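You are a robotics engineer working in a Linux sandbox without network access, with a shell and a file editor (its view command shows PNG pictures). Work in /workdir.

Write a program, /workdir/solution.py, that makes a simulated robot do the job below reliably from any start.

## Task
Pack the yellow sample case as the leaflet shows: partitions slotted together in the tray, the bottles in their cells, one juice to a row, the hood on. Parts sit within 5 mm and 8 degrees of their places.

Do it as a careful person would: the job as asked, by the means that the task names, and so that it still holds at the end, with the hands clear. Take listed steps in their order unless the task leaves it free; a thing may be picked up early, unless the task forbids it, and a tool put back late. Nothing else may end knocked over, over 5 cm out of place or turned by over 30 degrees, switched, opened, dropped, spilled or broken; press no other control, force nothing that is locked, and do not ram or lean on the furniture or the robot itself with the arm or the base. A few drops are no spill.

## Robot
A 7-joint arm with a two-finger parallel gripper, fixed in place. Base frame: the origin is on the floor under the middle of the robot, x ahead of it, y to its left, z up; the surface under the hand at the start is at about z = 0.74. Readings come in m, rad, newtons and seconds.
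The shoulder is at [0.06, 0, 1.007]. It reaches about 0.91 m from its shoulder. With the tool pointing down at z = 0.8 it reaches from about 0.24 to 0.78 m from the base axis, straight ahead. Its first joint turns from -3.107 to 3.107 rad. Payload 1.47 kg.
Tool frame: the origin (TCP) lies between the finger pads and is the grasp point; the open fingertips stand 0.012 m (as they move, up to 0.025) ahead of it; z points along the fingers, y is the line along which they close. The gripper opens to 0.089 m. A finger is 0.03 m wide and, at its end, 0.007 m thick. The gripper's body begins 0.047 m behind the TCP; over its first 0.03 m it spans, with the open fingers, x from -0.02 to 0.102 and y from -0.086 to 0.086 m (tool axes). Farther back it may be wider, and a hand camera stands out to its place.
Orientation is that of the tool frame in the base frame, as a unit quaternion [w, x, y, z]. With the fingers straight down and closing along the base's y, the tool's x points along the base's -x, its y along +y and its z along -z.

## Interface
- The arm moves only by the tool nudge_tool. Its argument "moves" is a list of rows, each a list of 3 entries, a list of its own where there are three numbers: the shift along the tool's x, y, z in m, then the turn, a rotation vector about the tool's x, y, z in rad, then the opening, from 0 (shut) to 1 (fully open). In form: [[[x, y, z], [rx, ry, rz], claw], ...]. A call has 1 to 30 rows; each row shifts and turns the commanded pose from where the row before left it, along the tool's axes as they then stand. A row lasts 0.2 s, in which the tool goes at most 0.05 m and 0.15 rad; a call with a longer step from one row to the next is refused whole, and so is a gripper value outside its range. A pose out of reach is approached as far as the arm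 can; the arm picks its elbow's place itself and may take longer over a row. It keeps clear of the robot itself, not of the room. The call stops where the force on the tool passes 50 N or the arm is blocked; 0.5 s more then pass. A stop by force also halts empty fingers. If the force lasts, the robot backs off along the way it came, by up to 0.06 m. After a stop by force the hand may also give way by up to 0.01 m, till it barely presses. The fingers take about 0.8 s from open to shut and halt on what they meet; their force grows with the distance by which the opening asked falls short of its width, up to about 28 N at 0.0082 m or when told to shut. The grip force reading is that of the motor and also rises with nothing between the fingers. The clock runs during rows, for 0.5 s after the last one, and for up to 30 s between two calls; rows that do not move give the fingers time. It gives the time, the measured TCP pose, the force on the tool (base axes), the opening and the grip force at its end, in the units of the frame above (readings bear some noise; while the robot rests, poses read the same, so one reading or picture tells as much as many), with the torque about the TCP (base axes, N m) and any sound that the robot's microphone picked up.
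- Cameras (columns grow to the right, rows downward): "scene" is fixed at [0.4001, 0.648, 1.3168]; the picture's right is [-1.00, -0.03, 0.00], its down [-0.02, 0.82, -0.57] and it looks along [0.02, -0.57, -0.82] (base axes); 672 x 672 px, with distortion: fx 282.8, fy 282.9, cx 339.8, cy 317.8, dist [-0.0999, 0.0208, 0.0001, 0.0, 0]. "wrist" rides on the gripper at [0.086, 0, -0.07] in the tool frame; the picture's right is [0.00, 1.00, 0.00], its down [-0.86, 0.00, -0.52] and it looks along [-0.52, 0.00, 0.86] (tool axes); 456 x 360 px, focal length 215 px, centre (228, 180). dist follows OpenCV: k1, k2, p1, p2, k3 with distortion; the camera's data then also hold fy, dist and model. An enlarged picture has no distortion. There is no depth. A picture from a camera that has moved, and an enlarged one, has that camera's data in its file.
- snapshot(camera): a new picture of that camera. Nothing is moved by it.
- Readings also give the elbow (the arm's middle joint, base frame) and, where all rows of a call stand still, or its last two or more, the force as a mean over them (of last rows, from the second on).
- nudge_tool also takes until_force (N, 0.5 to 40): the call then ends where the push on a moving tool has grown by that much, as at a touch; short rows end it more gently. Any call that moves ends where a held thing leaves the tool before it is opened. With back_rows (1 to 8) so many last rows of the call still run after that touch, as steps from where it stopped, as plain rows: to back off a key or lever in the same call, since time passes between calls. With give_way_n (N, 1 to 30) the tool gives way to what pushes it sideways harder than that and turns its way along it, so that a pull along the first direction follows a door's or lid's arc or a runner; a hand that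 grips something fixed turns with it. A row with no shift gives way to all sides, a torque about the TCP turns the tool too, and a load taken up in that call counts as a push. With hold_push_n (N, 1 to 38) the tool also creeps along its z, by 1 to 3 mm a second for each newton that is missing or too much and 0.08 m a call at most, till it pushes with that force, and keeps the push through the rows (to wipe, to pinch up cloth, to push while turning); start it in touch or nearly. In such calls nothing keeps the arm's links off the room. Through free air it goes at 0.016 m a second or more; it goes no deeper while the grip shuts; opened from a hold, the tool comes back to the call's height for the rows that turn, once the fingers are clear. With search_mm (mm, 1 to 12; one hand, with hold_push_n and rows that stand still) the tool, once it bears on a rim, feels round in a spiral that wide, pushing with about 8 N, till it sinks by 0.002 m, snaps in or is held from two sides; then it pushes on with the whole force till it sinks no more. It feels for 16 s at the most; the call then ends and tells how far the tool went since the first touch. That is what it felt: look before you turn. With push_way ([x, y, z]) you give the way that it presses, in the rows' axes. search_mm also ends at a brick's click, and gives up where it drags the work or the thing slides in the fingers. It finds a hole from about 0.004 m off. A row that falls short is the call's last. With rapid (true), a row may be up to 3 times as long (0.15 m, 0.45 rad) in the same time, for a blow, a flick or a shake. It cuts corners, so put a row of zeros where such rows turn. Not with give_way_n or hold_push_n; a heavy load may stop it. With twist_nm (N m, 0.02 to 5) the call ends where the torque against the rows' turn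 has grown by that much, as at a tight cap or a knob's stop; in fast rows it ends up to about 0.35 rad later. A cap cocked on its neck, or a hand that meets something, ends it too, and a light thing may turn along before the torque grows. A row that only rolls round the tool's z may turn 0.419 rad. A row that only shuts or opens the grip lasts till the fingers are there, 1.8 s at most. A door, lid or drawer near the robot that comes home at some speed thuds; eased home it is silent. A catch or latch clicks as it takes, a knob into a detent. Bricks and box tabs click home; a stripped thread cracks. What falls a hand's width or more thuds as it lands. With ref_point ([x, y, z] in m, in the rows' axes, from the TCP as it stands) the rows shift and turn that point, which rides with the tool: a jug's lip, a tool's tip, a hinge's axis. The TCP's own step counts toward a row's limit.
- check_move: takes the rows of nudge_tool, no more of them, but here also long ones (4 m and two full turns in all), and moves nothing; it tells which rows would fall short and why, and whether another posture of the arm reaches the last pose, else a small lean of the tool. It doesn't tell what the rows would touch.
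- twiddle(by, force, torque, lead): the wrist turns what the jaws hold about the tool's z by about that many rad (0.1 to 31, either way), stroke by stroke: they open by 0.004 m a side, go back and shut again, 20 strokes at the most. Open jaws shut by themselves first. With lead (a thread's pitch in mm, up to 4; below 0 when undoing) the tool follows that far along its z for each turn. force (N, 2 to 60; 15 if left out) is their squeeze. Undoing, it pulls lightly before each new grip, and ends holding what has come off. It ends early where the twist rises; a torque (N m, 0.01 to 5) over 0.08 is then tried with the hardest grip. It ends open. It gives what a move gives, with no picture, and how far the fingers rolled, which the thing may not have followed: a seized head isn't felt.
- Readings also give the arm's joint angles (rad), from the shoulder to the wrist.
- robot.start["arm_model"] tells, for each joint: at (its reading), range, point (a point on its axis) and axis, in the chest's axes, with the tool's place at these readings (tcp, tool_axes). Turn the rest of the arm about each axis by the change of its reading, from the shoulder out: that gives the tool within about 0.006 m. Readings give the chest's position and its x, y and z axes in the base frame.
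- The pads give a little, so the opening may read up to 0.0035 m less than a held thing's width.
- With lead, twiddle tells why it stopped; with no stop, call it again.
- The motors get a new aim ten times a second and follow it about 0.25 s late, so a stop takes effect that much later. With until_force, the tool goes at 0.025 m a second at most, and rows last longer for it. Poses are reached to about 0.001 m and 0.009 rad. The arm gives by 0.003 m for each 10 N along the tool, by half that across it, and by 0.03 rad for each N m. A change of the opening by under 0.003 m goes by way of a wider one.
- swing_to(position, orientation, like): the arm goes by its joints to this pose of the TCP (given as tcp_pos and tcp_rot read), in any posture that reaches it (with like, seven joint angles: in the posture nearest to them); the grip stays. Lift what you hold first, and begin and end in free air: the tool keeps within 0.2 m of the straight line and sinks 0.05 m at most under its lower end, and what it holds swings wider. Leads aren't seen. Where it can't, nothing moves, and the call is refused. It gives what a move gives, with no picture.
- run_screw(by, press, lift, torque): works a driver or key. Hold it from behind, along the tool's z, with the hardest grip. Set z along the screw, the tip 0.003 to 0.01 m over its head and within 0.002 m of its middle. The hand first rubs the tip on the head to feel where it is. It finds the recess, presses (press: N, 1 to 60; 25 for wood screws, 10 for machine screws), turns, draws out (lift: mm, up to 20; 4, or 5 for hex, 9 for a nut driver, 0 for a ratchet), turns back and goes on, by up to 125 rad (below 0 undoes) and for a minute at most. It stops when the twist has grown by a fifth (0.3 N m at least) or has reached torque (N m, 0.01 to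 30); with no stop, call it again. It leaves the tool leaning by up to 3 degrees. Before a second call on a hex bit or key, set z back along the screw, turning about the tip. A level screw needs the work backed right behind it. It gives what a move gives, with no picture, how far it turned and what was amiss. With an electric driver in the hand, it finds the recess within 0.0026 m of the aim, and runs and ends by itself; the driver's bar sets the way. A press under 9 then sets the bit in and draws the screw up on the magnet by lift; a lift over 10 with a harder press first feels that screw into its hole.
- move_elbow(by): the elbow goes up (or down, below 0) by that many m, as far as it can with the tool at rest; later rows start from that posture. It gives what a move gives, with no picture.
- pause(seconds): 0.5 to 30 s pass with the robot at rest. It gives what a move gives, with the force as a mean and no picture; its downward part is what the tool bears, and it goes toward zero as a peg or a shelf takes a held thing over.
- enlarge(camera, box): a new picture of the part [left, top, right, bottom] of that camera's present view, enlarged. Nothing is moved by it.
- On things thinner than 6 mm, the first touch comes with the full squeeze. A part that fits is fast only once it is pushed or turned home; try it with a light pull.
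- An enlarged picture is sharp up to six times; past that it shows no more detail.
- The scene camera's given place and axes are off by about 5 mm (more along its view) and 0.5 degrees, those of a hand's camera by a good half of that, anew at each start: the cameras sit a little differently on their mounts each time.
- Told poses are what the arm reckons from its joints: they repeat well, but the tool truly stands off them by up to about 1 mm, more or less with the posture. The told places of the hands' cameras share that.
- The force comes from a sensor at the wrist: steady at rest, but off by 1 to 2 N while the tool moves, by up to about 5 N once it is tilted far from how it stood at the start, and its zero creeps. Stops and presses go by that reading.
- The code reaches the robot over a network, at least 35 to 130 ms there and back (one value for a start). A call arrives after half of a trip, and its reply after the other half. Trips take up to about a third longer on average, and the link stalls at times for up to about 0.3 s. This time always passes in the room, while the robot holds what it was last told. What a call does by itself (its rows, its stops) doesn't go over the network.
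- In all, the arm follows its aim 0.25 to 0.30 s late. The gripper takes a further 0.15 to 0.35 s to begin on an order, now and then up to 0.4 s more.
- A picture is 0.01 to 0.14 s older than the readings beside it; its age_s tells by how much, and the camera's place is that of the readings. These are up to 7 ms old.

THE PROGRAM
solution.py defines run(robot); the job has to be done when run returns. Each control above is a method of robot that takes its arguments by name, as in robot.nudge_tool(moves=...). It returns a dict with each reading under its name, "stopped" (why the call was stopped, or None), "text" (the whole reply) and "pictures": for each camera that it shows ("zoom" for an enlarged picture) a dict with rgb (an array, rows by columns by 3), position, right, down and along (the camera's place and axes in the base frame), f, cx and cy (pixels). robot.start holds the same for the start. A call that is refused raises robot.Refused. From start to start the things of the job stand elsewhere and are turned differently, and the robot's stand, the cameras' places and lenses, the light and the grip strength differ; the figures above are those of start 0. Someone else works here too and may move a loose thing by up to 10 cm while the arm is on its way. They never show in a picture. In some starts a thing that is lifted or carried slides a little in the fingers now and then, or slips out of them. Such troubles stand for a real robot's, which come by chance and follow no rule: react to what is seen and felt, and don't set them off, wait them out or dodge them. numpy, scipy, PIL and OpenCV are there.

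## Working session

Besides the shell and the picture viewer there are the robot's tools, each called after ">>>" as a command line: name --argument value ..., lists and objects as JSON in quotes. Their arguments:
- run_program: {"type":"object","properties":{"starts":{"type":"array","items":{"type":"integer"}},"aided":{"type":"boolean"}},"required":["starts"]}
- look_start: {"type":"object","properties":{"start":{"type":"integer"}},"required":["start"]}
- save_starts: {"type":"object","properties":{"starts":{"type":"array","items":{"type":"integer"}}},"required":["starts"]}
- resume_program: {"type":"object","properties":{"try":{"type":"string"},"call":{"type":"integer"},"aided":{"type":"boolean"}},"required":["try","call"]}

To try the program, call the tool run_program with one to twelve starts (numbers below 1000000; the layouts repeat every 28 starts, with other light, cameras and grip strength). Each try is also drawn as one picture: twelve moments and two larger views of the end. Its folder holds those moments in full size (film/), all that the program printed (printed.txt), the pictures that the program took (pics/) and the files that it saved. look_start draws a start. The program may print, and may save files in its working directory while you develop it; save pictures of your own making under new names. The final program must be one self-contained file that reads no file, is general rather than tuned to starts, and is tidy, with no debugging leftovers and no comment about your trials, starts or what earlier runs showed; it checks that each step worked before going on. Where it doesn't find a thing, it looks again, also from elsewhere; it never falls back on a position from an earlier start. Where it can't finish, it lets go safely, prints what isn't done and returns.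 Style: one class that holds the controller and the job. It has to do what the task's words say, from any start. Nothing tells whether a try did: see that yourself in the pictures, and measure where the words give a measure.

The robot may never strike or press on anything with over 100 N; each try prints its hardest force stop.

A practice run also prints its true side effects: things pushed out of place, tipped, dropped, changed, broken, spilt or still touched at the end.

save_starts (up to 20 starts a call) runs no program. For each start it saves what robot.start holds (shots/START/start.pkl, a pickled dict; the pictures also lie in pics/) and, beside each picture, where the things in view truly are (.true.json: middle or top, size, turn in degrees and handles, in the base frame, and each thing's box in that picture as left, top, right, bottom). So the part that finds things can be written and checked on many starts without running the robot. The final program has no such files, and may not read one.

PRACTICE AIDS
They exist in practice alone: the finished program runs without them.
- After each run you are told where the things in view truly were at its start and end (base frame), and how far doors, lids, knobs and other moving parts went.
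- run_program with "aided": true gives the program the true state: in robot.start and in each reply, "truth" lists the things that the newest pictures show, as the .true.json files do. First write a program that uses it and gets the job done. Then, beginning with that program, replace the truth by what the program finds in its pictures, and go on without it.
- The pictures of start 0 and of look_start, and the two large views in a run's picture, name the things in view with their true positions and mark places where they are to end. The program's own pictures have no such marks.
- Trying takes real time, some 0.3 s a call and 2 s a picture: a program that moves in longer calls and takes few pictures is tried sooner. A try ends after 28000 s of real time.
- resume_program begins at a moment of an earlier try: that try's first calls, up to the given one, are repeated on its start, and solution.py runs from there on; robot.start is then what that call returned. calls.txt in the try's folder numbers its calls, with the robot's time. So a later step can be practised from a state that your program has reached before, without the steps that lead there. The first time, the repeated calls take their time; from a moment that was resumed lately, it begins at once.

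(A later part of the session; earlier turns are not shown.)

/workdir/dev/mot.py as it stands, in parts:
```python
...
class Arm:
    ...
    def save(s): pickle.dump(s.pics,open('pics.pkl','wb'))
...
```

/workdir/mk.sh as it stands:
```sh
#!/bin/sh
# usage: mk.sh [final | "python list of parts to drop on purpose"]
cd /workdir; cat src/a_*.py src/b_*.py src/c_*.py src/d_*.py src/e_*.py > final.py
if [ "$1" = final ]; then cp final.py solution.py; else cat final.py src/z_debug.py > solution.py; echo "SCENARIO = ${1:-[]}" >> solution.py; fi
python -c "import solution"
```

>>> run_program --starts '[445,449,450,451,453,454,455,456]' --aided true

```text
start 445: the program ran to its end; ended at 315 s after 231 calls; force stops 0; side effects: none; picture: runs/063_start445/film.png
truly, at the start (base frame, m): shelf tray middle [0.485, 0.177, 0.765], turned 146.0 degrees; long partition middle [0.626, 0.535, 0.786], turned -81.0 degrees; short partition middle [0.531, 0.52, 0.786], turned -81.0 degrees; short partition middle [0.579, 0.528, 0.786], turned -81.0 degrees; orange juice bottle middle [0.456, 0.541, 0.796], turned 177.0 degrees; orange juice bottle middle [0.619, 0.351, 0.796], turned -92.0 degrees; orange juice bottle middle [0.451, 0.349, 0.796], turned 120.0 degrees; apple juice bottle middle [0.659, 0.1, 0.796], turned 163.0 degrees; apple juice bottle middle [0.517, 0.035, 0.796], turned -103.0 degrees; apple juice bottle middle [0.39, 0.002, 0.796], turned -42.0 degrees; case hood middle [0.546, -0.1, 0.805], turned -99.0 degrees
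truly, at the end (base frame, m): shelf tray middle [0.485, 0.177, 0.765], turned 146.0 degrees; long partition middle [0.484, 0.177, 0.783], turned 146.0 degrees; short partition middle [0.504, 0.163, 0.783], turned -124.0 degrees; short partition middle [0.465, 0.19, 0.783], turned -124.0 degrees; orange juice bottle middle [0.457, -0.326, 0.796], turned 84.0 degrees; orange juice bottle middle [0.619, 0.351, 0.796], turned -92.0 degrees; orange juice bottle middle [0.451, 0.349, 0.796], turned 120.0 degrees; apple juice bottle middle [0.659, 0.1, 0.796], turned 163.0 degrees; apple juice bottle middle [0.517, 0.035, 0.796], turned -103.0 degrees; apple juice bottle middle [0.39, 0.002, 0.796], turned -42.0 degrees; case hood middle [0.546, -0.1, 0.805], turned -99.0 degrees; leaflet middle [0.842, 0.243, 0.873], turned -88.0 degrees; partition holder middle [0.576, 0.528, 0.752], turned -80.0 degrees
stop

start 449: the program ran to its end; ended at 271 s after 205 calls; force stops 0; side effects: none; picture: runs/063_start449/film.png
truly, at the start (base frame, m): shelf tray middle [0.353, 0.504, 0.765], turned -52.0 degrees; long partition middle [0.173, 0.758, 0.786], turned -43.0 degrees; short partition middle [0.108, 0.687, 0.786], turned -43.0 degrees; short partition middle [0.14, 0.722, 0.786], turned -43.0 degrees; orange juice bottle middle [0.475, 0.371, 0.796], turned 122.0 degrees; orange juice bottle middle [0.201, 0.486, 0.796], turned 94.0 degrees; orange juice bottle middle [0.106, 0.553, 0.796], turned -49.0 degrees; apple juice bottle middle [0.325, 0.377, 0.796], turned 63.0 degrees; apple juice bottle middle [0.181, 0.569, 0.796], turned 26.0 degrees; apple juice bottle middle [0.309, 0.671, 0.796], turned -132.0 degrees; case hood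 middle [0.598, 0.271, 0.805], turned -4.0 degrees
truly, at the end (base frame, m): shelf tray middle [0.352, 0.503, 0.765], turned -53.0 degrees; long partition middle [0.352, 0.503, 0.783], turned -53.0 degrees; short partition middle [0.338, 0.522, 0.783], turned -143.0 degrees; short partition middle [0.367, 0.484, 0.783], turned -143.0 degrees; orange juice bottle middle [0.475, 0.371, 0.796], turned 122.0 degrees; orange juice bottle middle [0.201, 0.486, 0.796], turned 94.0 degrees; orange juice bottle middle [0.106, 0.553, 0.796], turned -49.0 degrees; apple juice bottle middle [0.325, 0.377, 0.796], turned 63.0 degrees; apple juice bottle middle [0.181, 0.569, 0.796], turned 26.0 degrees; apple juice bottle middle [0.309, 0.671, 0.796], turned -132.0 degrees; case hood middle [0.598, 0.271, 0.805], turned -4.0 degrees; leaflet middle [0.525, 0.7, 0.873], turned -45.0 degrees; partition holder middle [0.138, 0.722, 0.752], turned -41.0 degrees
stop

start 450: the program ran to its end; ended at 256 s after 208 calls; force stops 0; side effects: none; picture: runs/063_start450/film.png
truly, at the start (base frame, m): shelf tray middle [0.291, 0.499, 0.765], turned -42.0 degrees; long partition middle [0.129, 0.791, 0.786], turned -34.0 degrees; short partition middle [0.076, 0.711, 0.786], turned -34.0 degrees; short partition middle [0.102, 0.751, 0.786], turned -34.0 degrees; orange juice bottle middle [0.227, 0.621, 0.796], turned 168.0 degrees; orange juice bottle middle [0.247, 0.372, 0.796], turned 20.0 degrees; orange juice bottle middle [0.104, 0.603, 0.796], turned -86.0 degrees; apple juice bottle middle [0.375, 0.178, 0.796], turned 14.0 degrees; apple juice bottle middle [0.432, 0.454, 0.796], turned -95.0 degrees; apple juice bottle middle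 [0.373, 0.289, 0.796], turned 126.0 degrees; case hood middle [0.583, 0.286, 0.805], turned 121.0 degrees
truly, at the end (base frame, m): shelf tray middle [0.291, 0.499, 0.765], turned -42.0 degrees; long partition middle [0.292, 0.498, 0.783], turned -42.0 degrees; short partition middle [0.273, 0.514, 0.783], turned -132.0 degrees; short partition middle [0.309, 0.482, 0.783], turned -132.0 degrees; orange juice bottle middle [0.227, 0.621, 0.796], turned 168.0 degrees; orange juice bottle middle [0.247, 0.372, 0.796], turned 20.0 degrees; orange juice bottle middle [0.104, 0.603, 0.796], turned -86.0 degrees; apple juice bottle middle [0.375, 0.178, 0.796], turned 14.0 degrees; apple juice bottle middle [0.432, 0.454, 0.796], turned -95.0 degrees; apple juice bottle middle [0.373, 0.289, 0.796], turned 126.0 degrees; case hood middle [0.583, 0.286, 0.805], turned 121.0 degrees; leaflet middle [0.522, 0.685, 0.873], turned -51.0 degrees; partition holder middle [0.101, 0.75, 0.752], turned -33.0 degrees
stop

start 451: the program ran to its end; ended at 215 s after 180 calls; force stops 0; side effects: none; picture: runs/063_start451/film.png
truly, at the start (base frame, m): shelf tray middle [0.458, 0.208, 0.765], turned -179.0 degrees; long partition middle [0.47, 0.419, 0.786], turned -81.0 degrees; short partition middle [0.375, 0.404, 0.786], turned -81.0 degrees; short partition middle [0.423, 0.412, 0.786], turned -81.0 degrees; orange juice bottle middle [0.599, 0.371, 0.796], turned 64.0 degrees; orange juice bottle middle [0.614, 0.173, 0.796], turned -7.0 degrees; orange juice bottle middle [0.492, 0.302, 0.796], turned 94.0 degrees; apple juice bottle middle [0.58, 0.078, 0.796], turned -84.0 degrees; apple juice bottle middle [0.336, 0.093,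 0.796], turned -54.0 degrees; apple juice bottle middle [0.486, 0.058, 0.796], turned -79.0 degrees; case hood middle [0.431, -0.138, 0.805], turned 42.0 degrees
truly, at the end (base frame, m): shelf tray middle [0.458, 0.208, 0.765], turned -179.0 degrees; long partition middle [0.458, 0.208, 0.783], turned -179.0 degrees; short partition middle [0.482, 0.209, 0.783], turned -89.0 degrees; short partition middle [0.434, 0.208, 0.783], turned -89.0 degrees; orange juice bottle middle [0.599, 0.371, 0.796], turned 64.0 degrees; orange juice bottle middle [0.614, 0.173, 0.796], turned -7.0 degrees; orange juice bottle middle [0.492, 0.302, 0.796], turned 94.0 degrees; apple juice bottle middle [0.58, 0.078, 0.796], turned -84.0 degrees; apple juice bottle middle [0.336, 0.093, 0.796], turned -54.0 degrees; apple juice bottle middle [0.486, 0.058, 0.796], turned -79.0 degrees; case hood middle [0.431, -0.138, 0.805], turned 42.0 degrees; partition holder middle [0.419, 0.411, 0.752], turned -81.0 degrees; leaflet middle [0.8, 0.13, 0.873], turned -105.0 degrees
stop

start 453: the program ran to its end; ended at 224 s after 179 calls; force stops 0; side effects: none; picture: runs/063_start453/film.png
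truly, at the start (base frame, m): shelf tray middle [0.32, 0.519, 0.765], turned -39.0 degrees; long partition middle [0.081, 0.714, 0.786], turned -56.0 degrees; short partition middle [0.001, 0.661, 0.786], turned -56.0 degrees; short partition middle [0.041, 0.687, 0.786], turned -56.0 degrees; orange juice bottle middle [0.272, 0.655, 0.796], turned 144.0 degrees; orange juice bottle middle [0.118, 0.493, 0.796], turned -19.0 degrees; orange juice bottle middle [0.391, 0.393, 0.796], turned -39.0 degrees; apple juice bottle middle [0.298, 0.336, 0.796], turned 40.0 degrees; apple juice bottle middle [0.449, 0.432, 0.796], turned 159.0 degrees; apple juice bottle middle [0.51, 0.342, 0.796], turned 44.0 degrees; case hood middle [0.518, 0.154, 0.805], turned -166.0 degrees
truly, at the end (base frame, m): shelf tray middle [0.319, 0.518, 0.765], turned -39.0 degrees; long partition middle [0.319, 0.518, 0.783], turned -39.0 degrees; short partition middle [0.3, 0.532, 0.783], turned -129.0 degrees; short partition middle [0.337, 0.503, 0.783], turned -129.0 degrees; orange juice bottle middle [0.272, 0.655, 0.796], turned 144.0 degrees; orange juice bottle middle [0.118, 0.493, 0.796], turned -19.0 degrees; orange juice bottle middle [0.391, 0.393, 0.796], turned -39.0 degrees; apple juice bottle middle [0.298, 0.336, 0.796], turned 40.0 degrees; apple juice bottle middle [0.449, 0.432, 0.796], turned 159.0 degrees; apple juice bottle middle [0.51, 0.342, 0.796], turned 44.0 degrees; case hood middle [0.518, 0.154, 0.805], turned -166.0 degrees; leaflet middle [0.424, 0.761, 0.873], turned -37.0 degrees; partition holder middle [0.044, 0.684, 0.752], turned -56.0 degrees
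stop

start 454: the program ran to its end; ended at 217 s after 181 calls; force stops 0; side effects: none; picture: runs/063_start454/film.png
truly, at the start (base frame, m): shelf tray middle [0.413, 0.143, 0.765], turned -81.0 degrees; long partition middle [0.502, 0.439, 0.786], turned -106.0 degrees; short partition middle [0.41, 0.466, 0.786], turned -106.0 degrees; short partition middle [0.456, 0.452, 0.786], turned -106.0 degrees; orange juice bottle middle [0.543, 0.317, 0.796], turned -79.0 degrees; orange juice bottle middle [0.437, 0.309, 0.796], turned 93.0 degrees; orange juice bottle middle [0.597, 0.412, 0.796], turned -174.0 degrees; apple juice bottle middle [0.46, 0.006, 0.796], turned -89.0 degrees; apple juice bottle middle [0.581, 0.02, 0.796], turned 132.0 degrees; apple juice bottle middle [0.596, -0.121, 0.796], turned 163.0 degrees; case hood middle [0.467, -0.218, 0.805], turned -74.0 degrees; leaflet middle [0.741, 0.18, 0.873], turned -91.0 degrees
truly, at the end (base frame, m): shelf tray middle [0.413, 0.143, 0.765], turned -81.0 degrees; long partition middle [0.413, 0.143, 0.783], turned -81.0 degrees; short partition middle [0.417, 0.119, 0.783], turned -171.0 degrees; short partition middle [0.41, 0.166, 0.783], turned -171.0 degrees; orange juice bottle middle [0.543, 0.317, 0.796], turned -79.0 degrees; orange juice bottle middle [0.437, 0.309, 0.796], turned 93.0 degrees; orange juice bottle middle [0.597, 0.412, 0.796], turned -174.0 degrees; apple juice bottle middle [0.46, 0.006, 0.796], turned -89.0 degrees; apple juice bottle middle [0.581, 0.02, 0.796], turned 132.0 degrees; apple juice bottle middle [0.596, -0.121, 0.796], turned 163.0 degrees; case hood middle [0.467, -0.218, 0.805], turned -74.0 degrees; leaflet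 middle [0.741, 0.18, 0.873], turned -91.0 degrees; partition holder middle [0.453, 0.453, 0.752], turned -106.0 degrees
stop

start 455: the program ran to its end; ended at 278 s after 220 calls; force stops 0; side effects: none; picture: runs/063_start455/film.png
truly, at the start (base frame, m): shelf tray middle [0.31, 0.333, 0.765], turned 129.0 degrees; long partition middle [0.12, 0.633, 0.786], turned -60.0 degrees; short partition middle [0.037, 0.585, 0.786], turned -60.0 degrees; short partition middle [0.079, 0.609, 0.786], turned -60.0 degrees; orange juice bottle middle [0.151, 0.721, 0.796], turned -142.0 degrees; orange juice bottle middle [0.161, 0.512, 0.796], turned -41.0 degrees; orange juice bottle middle [0.085, 0.474, 0.796], turned 124.0 degrees; apple juice bottle middle [0.309, 0.517, 0.796], turned 103.0 degrees; apple juice bottle middle [0.63, 0.378, 0.796], turned 45.0 degrees; apple juice bottle middle [0.385, 0.435, 0.796], turned 23.0 degrees; case hood middle [0.53, 0.203, 0.805], turned 92.0 degrees; partition holder middle [0.077, 0.608, 0.752], turned -60.0 degrees
truly, at the end (base frame, m): shelf tray middle [0.311, 0.334, 0.765], turned 129.0 degrees; long partition middle [0.31, 0.335, 0.783], turned -51.0 degrees; short partition middle [0.325, 0.316, 0.783], turned -141.0 degrees; short partition middle [0.296, 0.353, 0.783], turned -141.0 degrees; orange juice bottle middle [0.151, 0.721, 0.796], turned -142.0 degrees; orange juice bottle middle [0.161, 0.512, 0.796], turned -41.0 degrees; orange juice bottle middle [0.085, 0.474, 0.796], turned 124.0 degrees; apple juice bottle middle [0.309, 0.517, 0.796], turned 103.0 degrees; apple juice bottle middle [0.63, 0.378, 0.796], turned 45.0 degrees; apple juice bottle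 middle [0.385, 0.435, 0.796], turned 23.0 degrees; case hood middle [0.53, 0.203, 0.805], turned 92.0 degrees; leaflet middle [0.512, 0.659, 0.873], turned -32.0 degrees; partition holder middle [0.073, 0.608, 0.752], turned -60.0 degrees
the short partition 1 is not in its slot; looking again
stop

start 456: the program ran to its end; ended at 228 s after 179 calls; force stops 0; side effects: none; picture: runs/063_start456/film.png
truly, at the start (base frame, m): shelf tray middle [0.531, 0.278, 0.765], turned -124.0 degrees; long partition middle [0.487, 0.576, 0.786], turned -86.0 degrees; short partition middle [0.391, 0.57, 0.786], turned -86.0 degrees; short partition middle [0.439, 0.573, 0.786], turned -86.0 degrees; orange juice bottle middle [0.347, 0.15, 0.796], turned 54.0 degrees; orange juice bottle middle [0.59, 0.573, 0.796], turned 101.0 degrees; orange juice bottle middle [0.344, 0.46, 0.796], turned -103.0 degrees; apple juice bottle middle [0.378, 0.052, 0.796], turned -11.0 degrees; apple juice bottle middle [0.534, 0.032, 0.796], turned 71.0 degrees; apple juice bottle middle [0.36, 0.367, 0.796], turned -146.0 degrees; case hood middle [0.43, -0.11, 0.805], turned -32.0 degrees; partition holder middle [0.437, 0.573, 0.752], turned -86.0 degrees; leaflet middle [0.754, 0.17, 0.873], turned -83.0 degrees
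truly, at the end (base frame, m): shelf tray middle [0.531, 0.278, 0.765], turned -124.0 degrees; long partition middle [0.531, 0.278, 0.783], turned -124.0 degrees; short partition middle [0.545, 0.298, 0.783], turned 146.0 degrees; short partition middle [0.518, 0.259, 0.783], turned 146.0 degrees; orange juice bottle middle [0.347, 0.15, 0.796], turned 54.0 degrees; orange juice bottle middle [0.59, 0.573, 0.796], turned 101.0 degrees; orange juice bottle middle [0.344, 0.46, 0.796], turned -103.0 degrees; apple juice bottle middle [0.378, 0.052, 0.796], turned -11.0 degrees; apple juice bottle middle [0.534, 0.032, 0.796], turned 71.0 degrees; apple juice bottle middle [0.36, 0.367, 0.796], turned -146.0 degrees; case hood middle [0.43, -0.11, 0.805], turned -32.0 degrees; leaflet middle [0.754, 0.17, 0.873], turned -83.0 degrees; partition holder middle [0.437, 0.579, 0.752], turned -84.0 degrees
stop
```

```bash
cd /workdir; for s in 445 449 450 451 453 454 455 456; do echo "$s: $(grep -E 'WEIGH|test cock' runs/063_start$s/log.txt | awk '{printf "%s ", ($2=="lean"? "| lean "$NF : $NF)}')"; done; echo; awk '/PACK short partition 1/{f=1} f' runs/063_start455/log.txt | cut -c1-200 | head -24; grep -n -A16 "def draw_from_slot" src/e_job.py
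```

```text
445: | lean -4.9 A -0.30 | lean -5.2 A 0.20 | lean 4.2 A 0.20 
449: | lean -4.3 A 0.00 | lean -0.1 A -0.10 | lean 0.0 B 1.60 0.10 
450: | lean -4.6 B 0.10 | lean 0.0 A 0.00 | lean -4.3 B 1.70 0.30 
451: | lean 0.1 A 0.40 | lean 0.2 B -0.10 | lean -5.8 B 1.60 0.30 
453: | lean -0.0 B -0.20 | lean -0.3 A -0.10 | lean 0.2 B 1.60 0.20 
454: | lean 0.2 A 0.00 | lean -0.0 A 0.40 | lean -5.8 B 1.50 0.10 
455: | lean 0.1 B 0.10 | lean -5.7 A 0.00 | lean -5.8 B 1.50 0.00 
456: | lean 0.3 B 0.20 | lean -0.5 B 0.20 | lean -0.0 B 1.30 0.30 

PACK short partition 1 t98
  f19 t108 holder  [21, 22] 0.93 d [-2.1 -2.9  0. ] [ 0.   0.  -0.4] ERR [ 0.5 -0.8  0. ] yaw -0.2 tilt 0.0/0
  f20 t108 short partition 2  [21, 22] 0.28 d [-5.3 -0.1  0. ] [-3.8  0.   0.1] ERR [  2.8 -41.5  -2.8] yaw -0.1 tilt 3.8/6
  f21 t108 short partition 1  [21, 22] 0.87 d [-8.2  1.  -0.1] [ 5.4 -0.1  0. ] ERR [-0.1  1.1 -0.4] yaw -0.2 tilt 5.4/6
  f22 t108 short partition 2  [21, 22] 0.90 d [ 5.6 -1.1 -0.2] [-6.   0.2  0.1] ERR [-0.2 -0.6 -0.5] yaw -0.1 tilt 6.0/6
  f23 t108 short partition 1  [21, 22] 0.48 d [-0.  -0.1 -0.2] [-4.9  0.  -0. ] ERR [-8.1 -0.6 -0.4] yaw -0.2 tilt 4.9/6
TROUBLE t108 the short partition 1 is not in its slot ['fetch', 'locate', 'locate_in_rack']
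SURVEY e1 [23, 24, 25, 26, 27, 28] y83 y81 y78 b53 g65 g10 g60 g0 g59 g0 o88 o63 o88 o64 o81 o32 S5 table 350 45.1
   tray [310, 334, 765] t0 h129; holde [74, 608, 752] t0 h-60; short [76, 610, 786] t5 h-60; orang [164, 512, 796] t0 h-122; orang [87, 475, 796] t0 h-66; orang [152, 716, 796] t0 h39; apple [633, 381
PACK short partition 1 t134
  f24 t161 short partition 1  [29, 30, 31] 0.90 d [ 6.8 -0.8  1.7] [-0.8  0.1  0.1] ERR [-1.3 -0.9  1.2] yaw -0.1 tilt 5.7/6
NOTE stray e2 short partition 1 [80, 604, 787] t6 h-60 ERR [-1.3 -0.9  1.2] yaw -0.1 tilt 5.7/6 f24
   grasp short partition 1 slant 6 roll 0.58 stretch 0.527 w 2.9 F 24.9 z 822.7 [0.9 0.2 0.1] q [-0.3  0.6  0.3  1.6 -0.1  1.  -0.5]
WEIGH lean -5.7
NOTE test cock A
WEIGH short partition 1 0.00
  f25 t194 short partition 1 HELD [32, 33, 34, 35] 0.94 d [-1.4  0.7 -1.2] [-0.1 -0.1 -0.1] ERR [-0.4  1.   0.2] yaw -0.4 tilt 0.3/0
  f26 t194 tray  [32, 33, 34, 35] 0.94 d [0.2 0.2 0. ] [ 0.   0.  -0.1] ERR [0.7 0.3 0. ] yaw -0.3 tilt 0.0/0
  f27 t197 short partition 1 HELD [36, 37, 38, 39] 0.93 d [-0.   0.1 -0. ] [-0.  -0.  -0.1] ERR [-0.7  1.5  0.3] yaw -0.6 tilt 0.2/0
  f28 t197 tray  [36, 37, 38, 39] 0.98 d [-0.   0.2  0. ] [ 0.  0. -0.] ERR [0.6 0.5 0. ] yaw -0.3 tilt 0.0/0
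   t212 ['stopped in row 6: the force on the tool changed by'] [277.7 338.5 820. ] [ 0.2 -0.3  1.1]
  lower_in True rock -0 left 0.1 [ 0.2 -0.3  1.1]
  f29 t216 tray  [40] 0.95 d [0.3 0.  0. ] [0.  0.  0.1] ERR [0.9 0.5 0. ] yaw -0.2 tilt 0.0/0
  f30 t216 short partition 1  [40] 0.96 d [-0.8  0.8  0.1] [-0.   0.5 -0.1] ERR [ 0.4 -0.9  0.1] yaw -0.3 tilt 0.5/0
204:    def draw_from_slot(self, card):
205-        """Stand the held partition upright in its slot, so that it doesn't cock there, and draw it out.
206-        If the holder's weight comes along all the same, the two are set back and tried with a slight lean."""
207-        for lean in (0, 3, -3):
208-            righted = turned_about((0, 0, 9), (lean - np.arcsin(card.T[2, 1]) / DEG, 0, 0))
209-            self.line(card.T @ righted @ inv(self.grip), self.CREEP)
210-            self.line(raised(self.tool, 0.025), self.GENTLE)
211-            if self.tare - self.rest() < self.HEAVY:
212-                return
213-            self.feel(raised(self.tool, -0.025), 0.004, 3)
214-        self.release()
215-        card.racked = True
216-        raise RuntimeError(f'the {card.name} sticks in the holder')
217-
218-    def lift(self):
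219-        """Lift the held part clear of everything."""
220-        part = self.held
```

```bash
cd /workdir && ./mk.sh final && cmp solution.py final.py && awk 'length>120' solution.py | wc -l && python -c "import solution" && md5sum solution.py && cp -r src old/src_v2i
```

```text
0
6199ed133e28dc647ba913f1fde25da0  solution.py
```

>>> run_program --starts '[512,513,514,515,516,517,518,519,520,521,522,523]' --aided false

```text
start 512: the program ran to its end; ended at 579 s after 447 calls; force stops 0; side effects: none; picture: runs/064_start512/film.png
truly, at the start (base frame, m): shelf tray middle [0.531, 0.278, 0.765], turned -124.0 degrees; long partition middle [0.487, 0.576, 0.786], turned -86.0 degrees; short partition middle [0.391, 0.57, 0.786], turned -86.0 degrees; short partition middle [0.439, 0.573, 0.786], turned -86.0 degrees; orange juice bottle middle [0.347, 0.15, 0.796], turned 54.0 degrees; orange juice bottle middle [0.59, 0.573, 0.796], turned 101.0 degrees; orange juice bottle middle [0.344, 0.46, 0.796], turned -103.0 degrees; apple juice bottle middle [0.378, 0.052, 0.796], turned -11.0 degrees; apple juice bottle middle [0.534, 0.032, 0.796], turned 71.0 degrees; apple juice bottle middle [0.36, 0.367, 0.796], turned -146.0 degrees; case hood middle [0.43, -0.11, 0.805], turned -32.0 degrees; partition holder middle [0.437, 0.573, 0.752], turned -86.0 degrees
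truly, at the end (base frame, m): shelf tray middle [0.531, 0.277, 0.765], turned -124.0 degrees; case hood middle [0.532, 0.278, 0.824], turned 56.0 degrees; leaflet middle [0.754, 0.17, 0.873], turned -83.0 degrees; partition holder middle [0.436, 0.572, 0.752], turned -87.0 degrees
The case is packed.

start 513: the program ran to its end; ended at 542 s after 434 calls; force stops 0; side effects: none; picture: runs/064_start513/film.png
truly, at the start (base frame, m): shelf tray middle [0.205, 0.545, 0.765], turned 133.0 degrees; long partition middle [0.04, 0.661, 0.786], turned -33.0 degrees; short partition middle [-0.013, 0.581, 0.786], turned -33.0 degrees; short partition middle [0.014, 0.621, 0.786], turned -33.0 degrees; orange juice bottle middle [0.081, 0.724, 0.796], turned -8.0 degrees; orange juice bottle middle [-0.084, 0.758, 0.796], turned 170.0 degrees; orange juice bottle middle [0.15, 0.422, 0.796], turned -60.0 degrees; apple juice bottle middle [0.254, 0.363, 0.796], turned 67.0 degrees; apple juice bottle middle [0.246, 0.644, 0.796], turned -26.0 degrees; apple juice bottle middle [0.398, 0.459, 0.796], turned -175.0 degrees; case hood middle [0.552, 0.273, 0.805], turned 103.0 degrees
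truly, at the end (base frame, m): case hood middle [0.204, 0.545, 0.824], turned 133.0 degrees; partition holder middle [0.013, 0.619, 0.752], turned -33.0 degrees; leaflet middle [0.44, 0.762, 0.873], turned -41.0 degrees
The case is packed.

start 514: the program ran to its end; ended at 795 s after 548 calls; force stops 0; side effects: none; picture: runs/064_start514/film.png
truly, at the start (base frame, m): shelf tray middle [0.571, 0.242, 0.765], turned 179.0 degrees; long partition middle [0.541, 0.457, 0.786], turned -112.0 degrees; short partition middle [0.452, 0.492, 0.786], turned -112.0 degrees; short partition middle [0.497, 0.475, 0.786], turned -112.0 degrees; orange juice bottle middle [0.512, 0.341, 0.796], turned -29.0 degrees; orange juice bottle middle [0.354, 0.441, 0.796], turned -56.0 degrees; orange juice bottle middle [0.418, 0.276, 0.796], turned 124.0 degrees; apple juice bottle middle [0.628, 0.048, 0.796], turned 157.0 degrees; apple juice bottle middle [0.403, 0.088, 0.796], turned 140.0 degrees; apple juice bottle middle [0.408, 0.167, 0.796], turned -17.0 degrees; case hood middle [0.478, -0.222, 0.805], turned -105.0 degrees
truly, at the end (base frame, m): shelf tray middle [0.571, 0.242, 0.765], turned 179.0 degrees; case hood middle [0.572, 0.242, 0.824], turned -1.0 degrees; leaflet middle [0.822, 0.198, 0.873], turned -86.0 degrees; partition holder middle [0.495, 0.475, 0.752], turned -111.0 degrees
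truly, parts that move: pump button slides from 0 (shut) to 4 (open) mm: -0 at the start, -0 to -0 on the way, -0 at the end
the orange bottle 2 slipped out of the fingers; looking again
The case is packed.

start 515: the program ran to its end; ended at 557 s after 435 calls; force stops 0; side effects: none; picture: runs/064_start515/film.png
truly, at the start (base frame, m): shelf tray middle [0.305, 0.449, 0.765], turned 69.0 degrees; long partition middle [0.139, 0.669, 0.786], turned -18.0 degrees; short partition middle [0.108, 0.578, 0.786], turned -18.0 degrees; short partition middle [0.124, 0.623, 0.786], turned -18.0 degrees; orange juice bottle middle [0.035, 0.743, 0.796], turned -154.0 degrees; orange juice bottle middle [0.294, 0.647, 0.796], turned -43.0 degrees; orange juice bottle middle [0.389, 0.594, 0.796], turned 56.0 degrees; apple juice bottle middle [0.384, 0.23, 0.796], turned -89.0 degrees; apple juice bottle middle [0.236, 0.576, 0.796], turned -170.0 degrees; apple juice bottle middle [0.441, 0.527, 0.796], turned -132.0 degrees; case hood middle [0.56, 0.324, 0.805], turned 38.0 degrees; leaflet middle [0.493, 0.711, 0.873], turned -49.0 degrees
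truly, at the end (base frame, m): case hood middle [0.305, 0.451, 0.824], turned 69.0 degrees; partition holder middle [0.123, 0.622, 0.752], turned -19.0 degrees; leaflet middle [0.493, 0.711, 0.873], turned -49.0 degrees
The case is packed.

start 516: the program ran to its end; ended at 573 s after 435 calls; force stops 0; side effects: none; picture: runs/064_start516/film.png
truly, at the start (base frame, m): shelf tray middle [0.347, 0.407, 0.765], turned -46.0 degrees; long partition middle [0.122, 0.652, 0.786], turned -45.0 degrees; short partition middle [0.054, 0.584, 0.786], turned -45.0 degrees; short partition middle [0.088, 0.618, 0.786], turned -45.0 degrees; orange juice bottle middle [0.192, 0.373, 0.796], turned -173.0 degrees; orange juice bottle middle [0.022, 0.531, 0.796], turned -30.0 degrees; orange juice bottle middle [0.187, 0.712, 0.796], turned 85.0 degrees; apple juice bottle middle [0.451, 0.269, 0.796], turned 108.0 degrees; apple juice bottle middle [0.277, 0.302, 0.796], turned -178.0 degrees; apple juice bottle middle [0.149, 0.471, 0.796], turned -70.0 degrees; case hood middle [0.542, 0.155, 0.805], turned -86.0 degrees; partition holder middle [0.087, 0.617, 0.752], turned -45.0 degrees
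truly, at the end (base frame, m): shelf tray middle [0.348, 0.408, 0.765], turned -46.0 degrees; case hood middle [0.346, 0.408, 0.824], turned -46.0 degrees; leaflet middle [0.585, 0.566, 0.873], turned -33.0 degrees; partition holder middle [0.087, 0.617, 0.752], turned -45.0 degrees
The case is packed.

start 517: the program ran to its end; ended at 587 s after 460 calls; force stops 0; side effects: none; picture: runs/064_start517/film.png
truly, at the start (base frame, m): shelf tray middle [0.372, 0.543, 0.765], turned -35.0 degrees; long partition middle [0.242, 0.765, 0.786], turned -23.0 degrees; short partition middle [0.205, 0.677, 0.786], turned -23.0 degrees; short partition middle [0.224, 0.721, 0.786], turned -23.0 degrees; orange juice bottle middle [0.359, 0.342, 0.796], turned 24.0 degrees; orange juice bottle middle [0.282, 0.479, 0.796], turned -167.0 degrees; orange juice bottle middle [0.079, 0.655, 0.796], turned -109.0 degrees; apple juice bottle middle [0.522, 0.32, 0.796], turned 126.0 degrees; apple juice bottle middle [0.584, 0.468, 0.796], turned -138.0 degrees; apple juice bottle middle [0.495, 0.592, 0.796], turned 43.0 degrees; case hood middle [0.692, 0.207, 0.805], turned -98.0 degrees
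truly, at the end (base frame, m): case hood middle [0.371, 0.543, 0.824], turned -35.0 degrees; partition holder middle [0.225, 0.719, 0.752], turned -23.0 degrees; leaflet middle [0.683, 0.621, 0.873], turned -48.0 degrees
The case is packed.

start 518: the program ran to its end; ended at 564 s after 435 calls; force stops 0; side effects: none; picture: runs/064_start518/film.png
truly, at the start (base frame, m): shelf tray middle [0.467, 0.131, 0.765], turned 9.0 degrees; long partition middle [0.471, 0.406, 0.786], turned -109.0 degrees; short partition middle [0.38, 0.438, 0.786], turned -109.0 degrees; short partition middle [0.425, 0.422, 0.786], turned -109.0 degrees; orange juice bottle middle [0.618, 0.035, 0.796], turned -170.0 degrees; orange juice bottle middle [0.501, 0.291, 0.796], turned -77.0 degrees; orange juice bottle middle [0.348, 0.236, 0.796], turned -79.0 degrees; apple juice bottle middle [0.368, -0.118, 0.796], turned -116.0 degrees; apple juice bottle middle [0.361, 0.029, 0.796], turned -82.0 degrees; apple juice bottle middle [0.629, 0.308, 0.796], turned 44.0 degrees; case hood middle [0.519, -0.096, 0.805], turned -98.0 degrees; partition holder middle [0.424, 0.422, 0.752], turned -109.0 degrees
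truly, at the end (base frame, m): shelf tray middle [0.467, 0.132, 0.765], turned 9.0 degrees; case hood middle [0.468, 0.132, 0.824], turned 9.0 degrees; leaflet middle [0.794, 0.166, 0.873], turned -94.0 degrees; partition holder middle [0.423, 0.423, 0.752], turned -109.0 degrees
The case is packed.

start 519: the program ran to its end; ended at 577 s after 434 calls; force stops 0; side effects: none; picture: runs/064_start519/film.png
truly, at the start (base frame, m): shelf tray middle [0.348, 0.612, 0.765], turned 151.0 degrees; long partition middle [0.105, 0.696, 0.786], turned -62.0 degrees; short partition middle [0.02, 0.65, 0.786], turned -62.0 degrees; short partition middle [0.063, 0.673, 0.786], turned -62.0 degrees; orange juice bottle middle [0.261, 0.487, 0.796], turned 145.0 degrees; orange juice bottle middle [0.247, 0.774, 0.796], turned 147.0 degrees; orange juice bottle middle [0.18, 0.58, 0.796], turned -172.0 degrees; apple juice bottle middle [0.356, 0.367, 0.796], turned -130.0 degrees; apple juice bottle middle [0.312, 0.441, 0.796], turned -70.0 degrees; apple juice bottle middle [0.162, 0.486, 0.796], turned -162.0 degrees; case hood middle [0.549, 0.347, 0.805], turned -131.0 degrees
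truly, at the end (base frame, m): case hood middle [0.348, 0.611, 0.824], turned -28.0 degrees; leaflet middle [0.556, 0.702, 0.873], turned -53.0 degrees; partition holder middle [0.061, 0.672, 0.752], turned -62.0 degrees
The case is packed.

start 520: the program ran to its end; ended at 551 s after 433 calls; force stops 0; side effects: none; picture: runs/064_start520/film.png
truly, at the start (base frame, m): shelf tray middle [0.342, 0.495, 0.765], turned -91.0 degrees; long partition middle [0.111, 0.723, 0.786], turned -27.0 degrees; short partition middle [0.068, 0.637, 0.786], turned -27.0 degrees; short partition middle [0.089, 0.68, 0.786], turned -27.0 degrees; orange juice bottle middle [0.308, 0.738, 0.796], turned -114.0 degrees; orange juice bottle middle [0.153, 0.538, 0.796], turned -126.0 degrees; orange juice bottle middle [0.423, 0.61, 0.796], turned 104.0 degrees; apple juice bottle middle [0.42, 0.297, 0.796], turned 171.0 degrees; apple juice bottle middle [0.483, 0.368, 0.796], turned 56.0 degrees; apple juice bottle middle [0.522, 0.531, 0.796], turned 0.0 degrees; case hood middle [0.641, 0.317, 0.805], turned -29.0 degrees; partition holder middle [0.089, 0.679, 0.752], turned -27.0 degrees
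truly, at the end (base frame, m): case hood middle [0.342, 0.494, 0.824], turned 89.0 degrees; leaflet middle [0.53, 0.763, 0.873], turned -51.0 degrees; partition holder middle [0.089, 0.679, 0.752], turned -26.0 degrees
The case is packed.

start 521: the program ran to its end; ended at 557 s after 434 calls; force stops 0; side effects: none; picture: runs/064_start521/film.png
truly, at the start (base frame, m): shelf tray middle [0.299, 0.439, 0.765], turned 157.0 degrees; long partition middle [0.143, 0.729, 0.786], turned -51.0 degrees; short partition middle [0.068, 0.669, 0.786], turned -51.0 degrees; short partition middle [0.105, 0.699, 0.786], turned -51.0 degrees; orange juice bottle middle [0.205, 0.577, 0.796], turned -180.0 degrees; orange juice bottle middle [0.018, 0.611, 0.796], turned -44.0 degrees; orange juice bottle middle [0.337, 0.584, 0.796], turned 135.0 degrees; apple juice bottle middle [0.209, 0.361, 0.796], turned -105.0 degrees; apple juice bottle middle [0.081, 0.503, 0.796], turned 13.0 degrees; apple juice bottle middle [0.403, 0.286, 0.796], turned -79.0 degrees; case hood middle [0.583, 0.178, 0.805], turned -147.0 degrees; partition holder middle [0.104, 0.698, 0.752], turned -51.0 degrees
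truly, at the end (base frame, m): case hood middle [0.3, 0.439, 0.824], turned 157.0 degrees; leaflet middle [0.604, 0.574, 0.873], turned -55.0 degrees; partition holder middle [0.105, 0.698, 0.752], turned -51.0 degrees
The case is packed.

start 522: the program ran to its end; ended at 552 s after 435 calls; force stops 0; side effects: none; picture: runs/064_start522/film.png
truly, at the start (base frame, m): shelf tray middle [0.512, 0.157, 0.765], turned -85.0 degrees; long partition middle [0.459, 0.408, 0.786], turned -87.0 degrees; short partition middle [0.363, 0.403, 0.786], turned -87.0 degrees; short partition middle [0.411, 0.405, 0.786], turned -87.0 degrees; orange juice bottle middle [0.387, 0.301, 0.796], turned -139.0 degrees; orange juice bottle middle [0.64, 0.486, 0.796], turned -117.0 degrees; orange juice bottle middle [0.495, 0.011, 0.796], turned -76.0 degrees; apple juice bottle middle [0.34, -0.132, 0.796], turned 4.0 degrees; apple juice bottle middle [0.382, 0.196, 0.796], turned 35.0 degrees; apple juice bottle middle [0.537, 0.284, 0.796], turned -115.0 degrees; case hood middle [0.597, -0.195, 0.805], turned 70.0 degrees
truly, at the end (base frame, m): shelf tray middle [0.513, 0.157, 0.765], turned -86.0 degrees; case hood middle [0.512, 0.158, 0.824], turned -86.0 degrees; leaflet middle [0.786, 0.163, 0.873], turned -100.0 degrees; partition holder middle [0.409, 0.405, 0.752], turned -88.0 degrees
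The case is packed.

start 523: the program ran to its end; ended at 538 s after 434 calls; force stops 0; side effects: none; picture: runs/064_start523/film.png
truly, at the start (base frame, m): shelf tray middle [0.42, 0.438, 0.765], turned -54.0 degrees; long partition middle [0.164, 0.671, 0.786], turned -37.0 degrees; short partition middle [0.105, 0.595, 0.786], turned -37.0 degrees; short partition middle [0.134, 0.633, 0.786], turned -37.0 degrees; orange juice bottle middle [0.199, 0.551, 0.796], turned 21.0 degrees; orange juice bottle middle [0.518, 0.289, 0.796], turned 163.0 degrees; orange juice bottle middle [0.273, 0.668, 0.796], turned -125.0 degrees; apple juice bottle middle [0.276, 0.425, 0.796], turned -102.0 degrees; apple juice bottle middle [0.347, 0.288, 0.796], turned 133.0 degrees; apple juice bottle middle [0.507, 0.499, 0.796], turned 33.0 degrees; case hood middle [0.625, 0.171, 0.805], turned 175.0 degrees; leaflet middle [0.672, 0.553, 0.873], turned -45.0 degrees
truly, at the end (base frame, m): shelf tray middle [0.42, 0.438, 0.765], turned -54.0 degrees; case hood middle [0.419, 0.438, 0.824], turned -54.0 degrees; leaflet middle [0.672, 0.553, 0.873], turned -45.0 degrees; partition holder middle [0.134, 0.632, 0.752], turned -38.0 degrees
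The case is packed.
```

```bash
cd /workdir && cat > dev/sheet.py <<'E'
import sys, glob, numpy as np, cv2
from PIL import Image, ImageDraw
runs=sorted(glob.glob(f'runs/{sys.argv[1]}_start*'))
W,H=400,340
im=Image.new('RGB',(W*4,H*((len(runs)+3)//4)))
for i,r in enumerate(runs):
    best=None
    for f in sorted(glob.glob(r+'/pics/*_zoom.png'), key=lambda f:int(f.split('/')[-1].split('_')[0]))[-22:]:
        a=cv2.cvtColor(np.array(Image.open(f).convert('RGB')),cv2.COLOR_RGB2HSV)
        g=((a[...,0]>40)&(a[...,0]<80)&(a[...,1]>70)).mean(); o=((a[...,0]>4)&(a[...,0]<15)&(a[...,1]>140)).mean()
        if min(g,o)>0.025: best=f
    p=Image.open(best).convert('RGB'); p.thumbnail((W,H)); ImageDraw.Draw(p).text((4,4),r[-3:]+' '+best.split('/')[-1],fill=(255,255,255)); im.paste(p,(W*(i%4),H*(i//4)))
im.save('/tmp/sheet.png')
E
python dev/sheet.py 064
```

```text
(no output)
```

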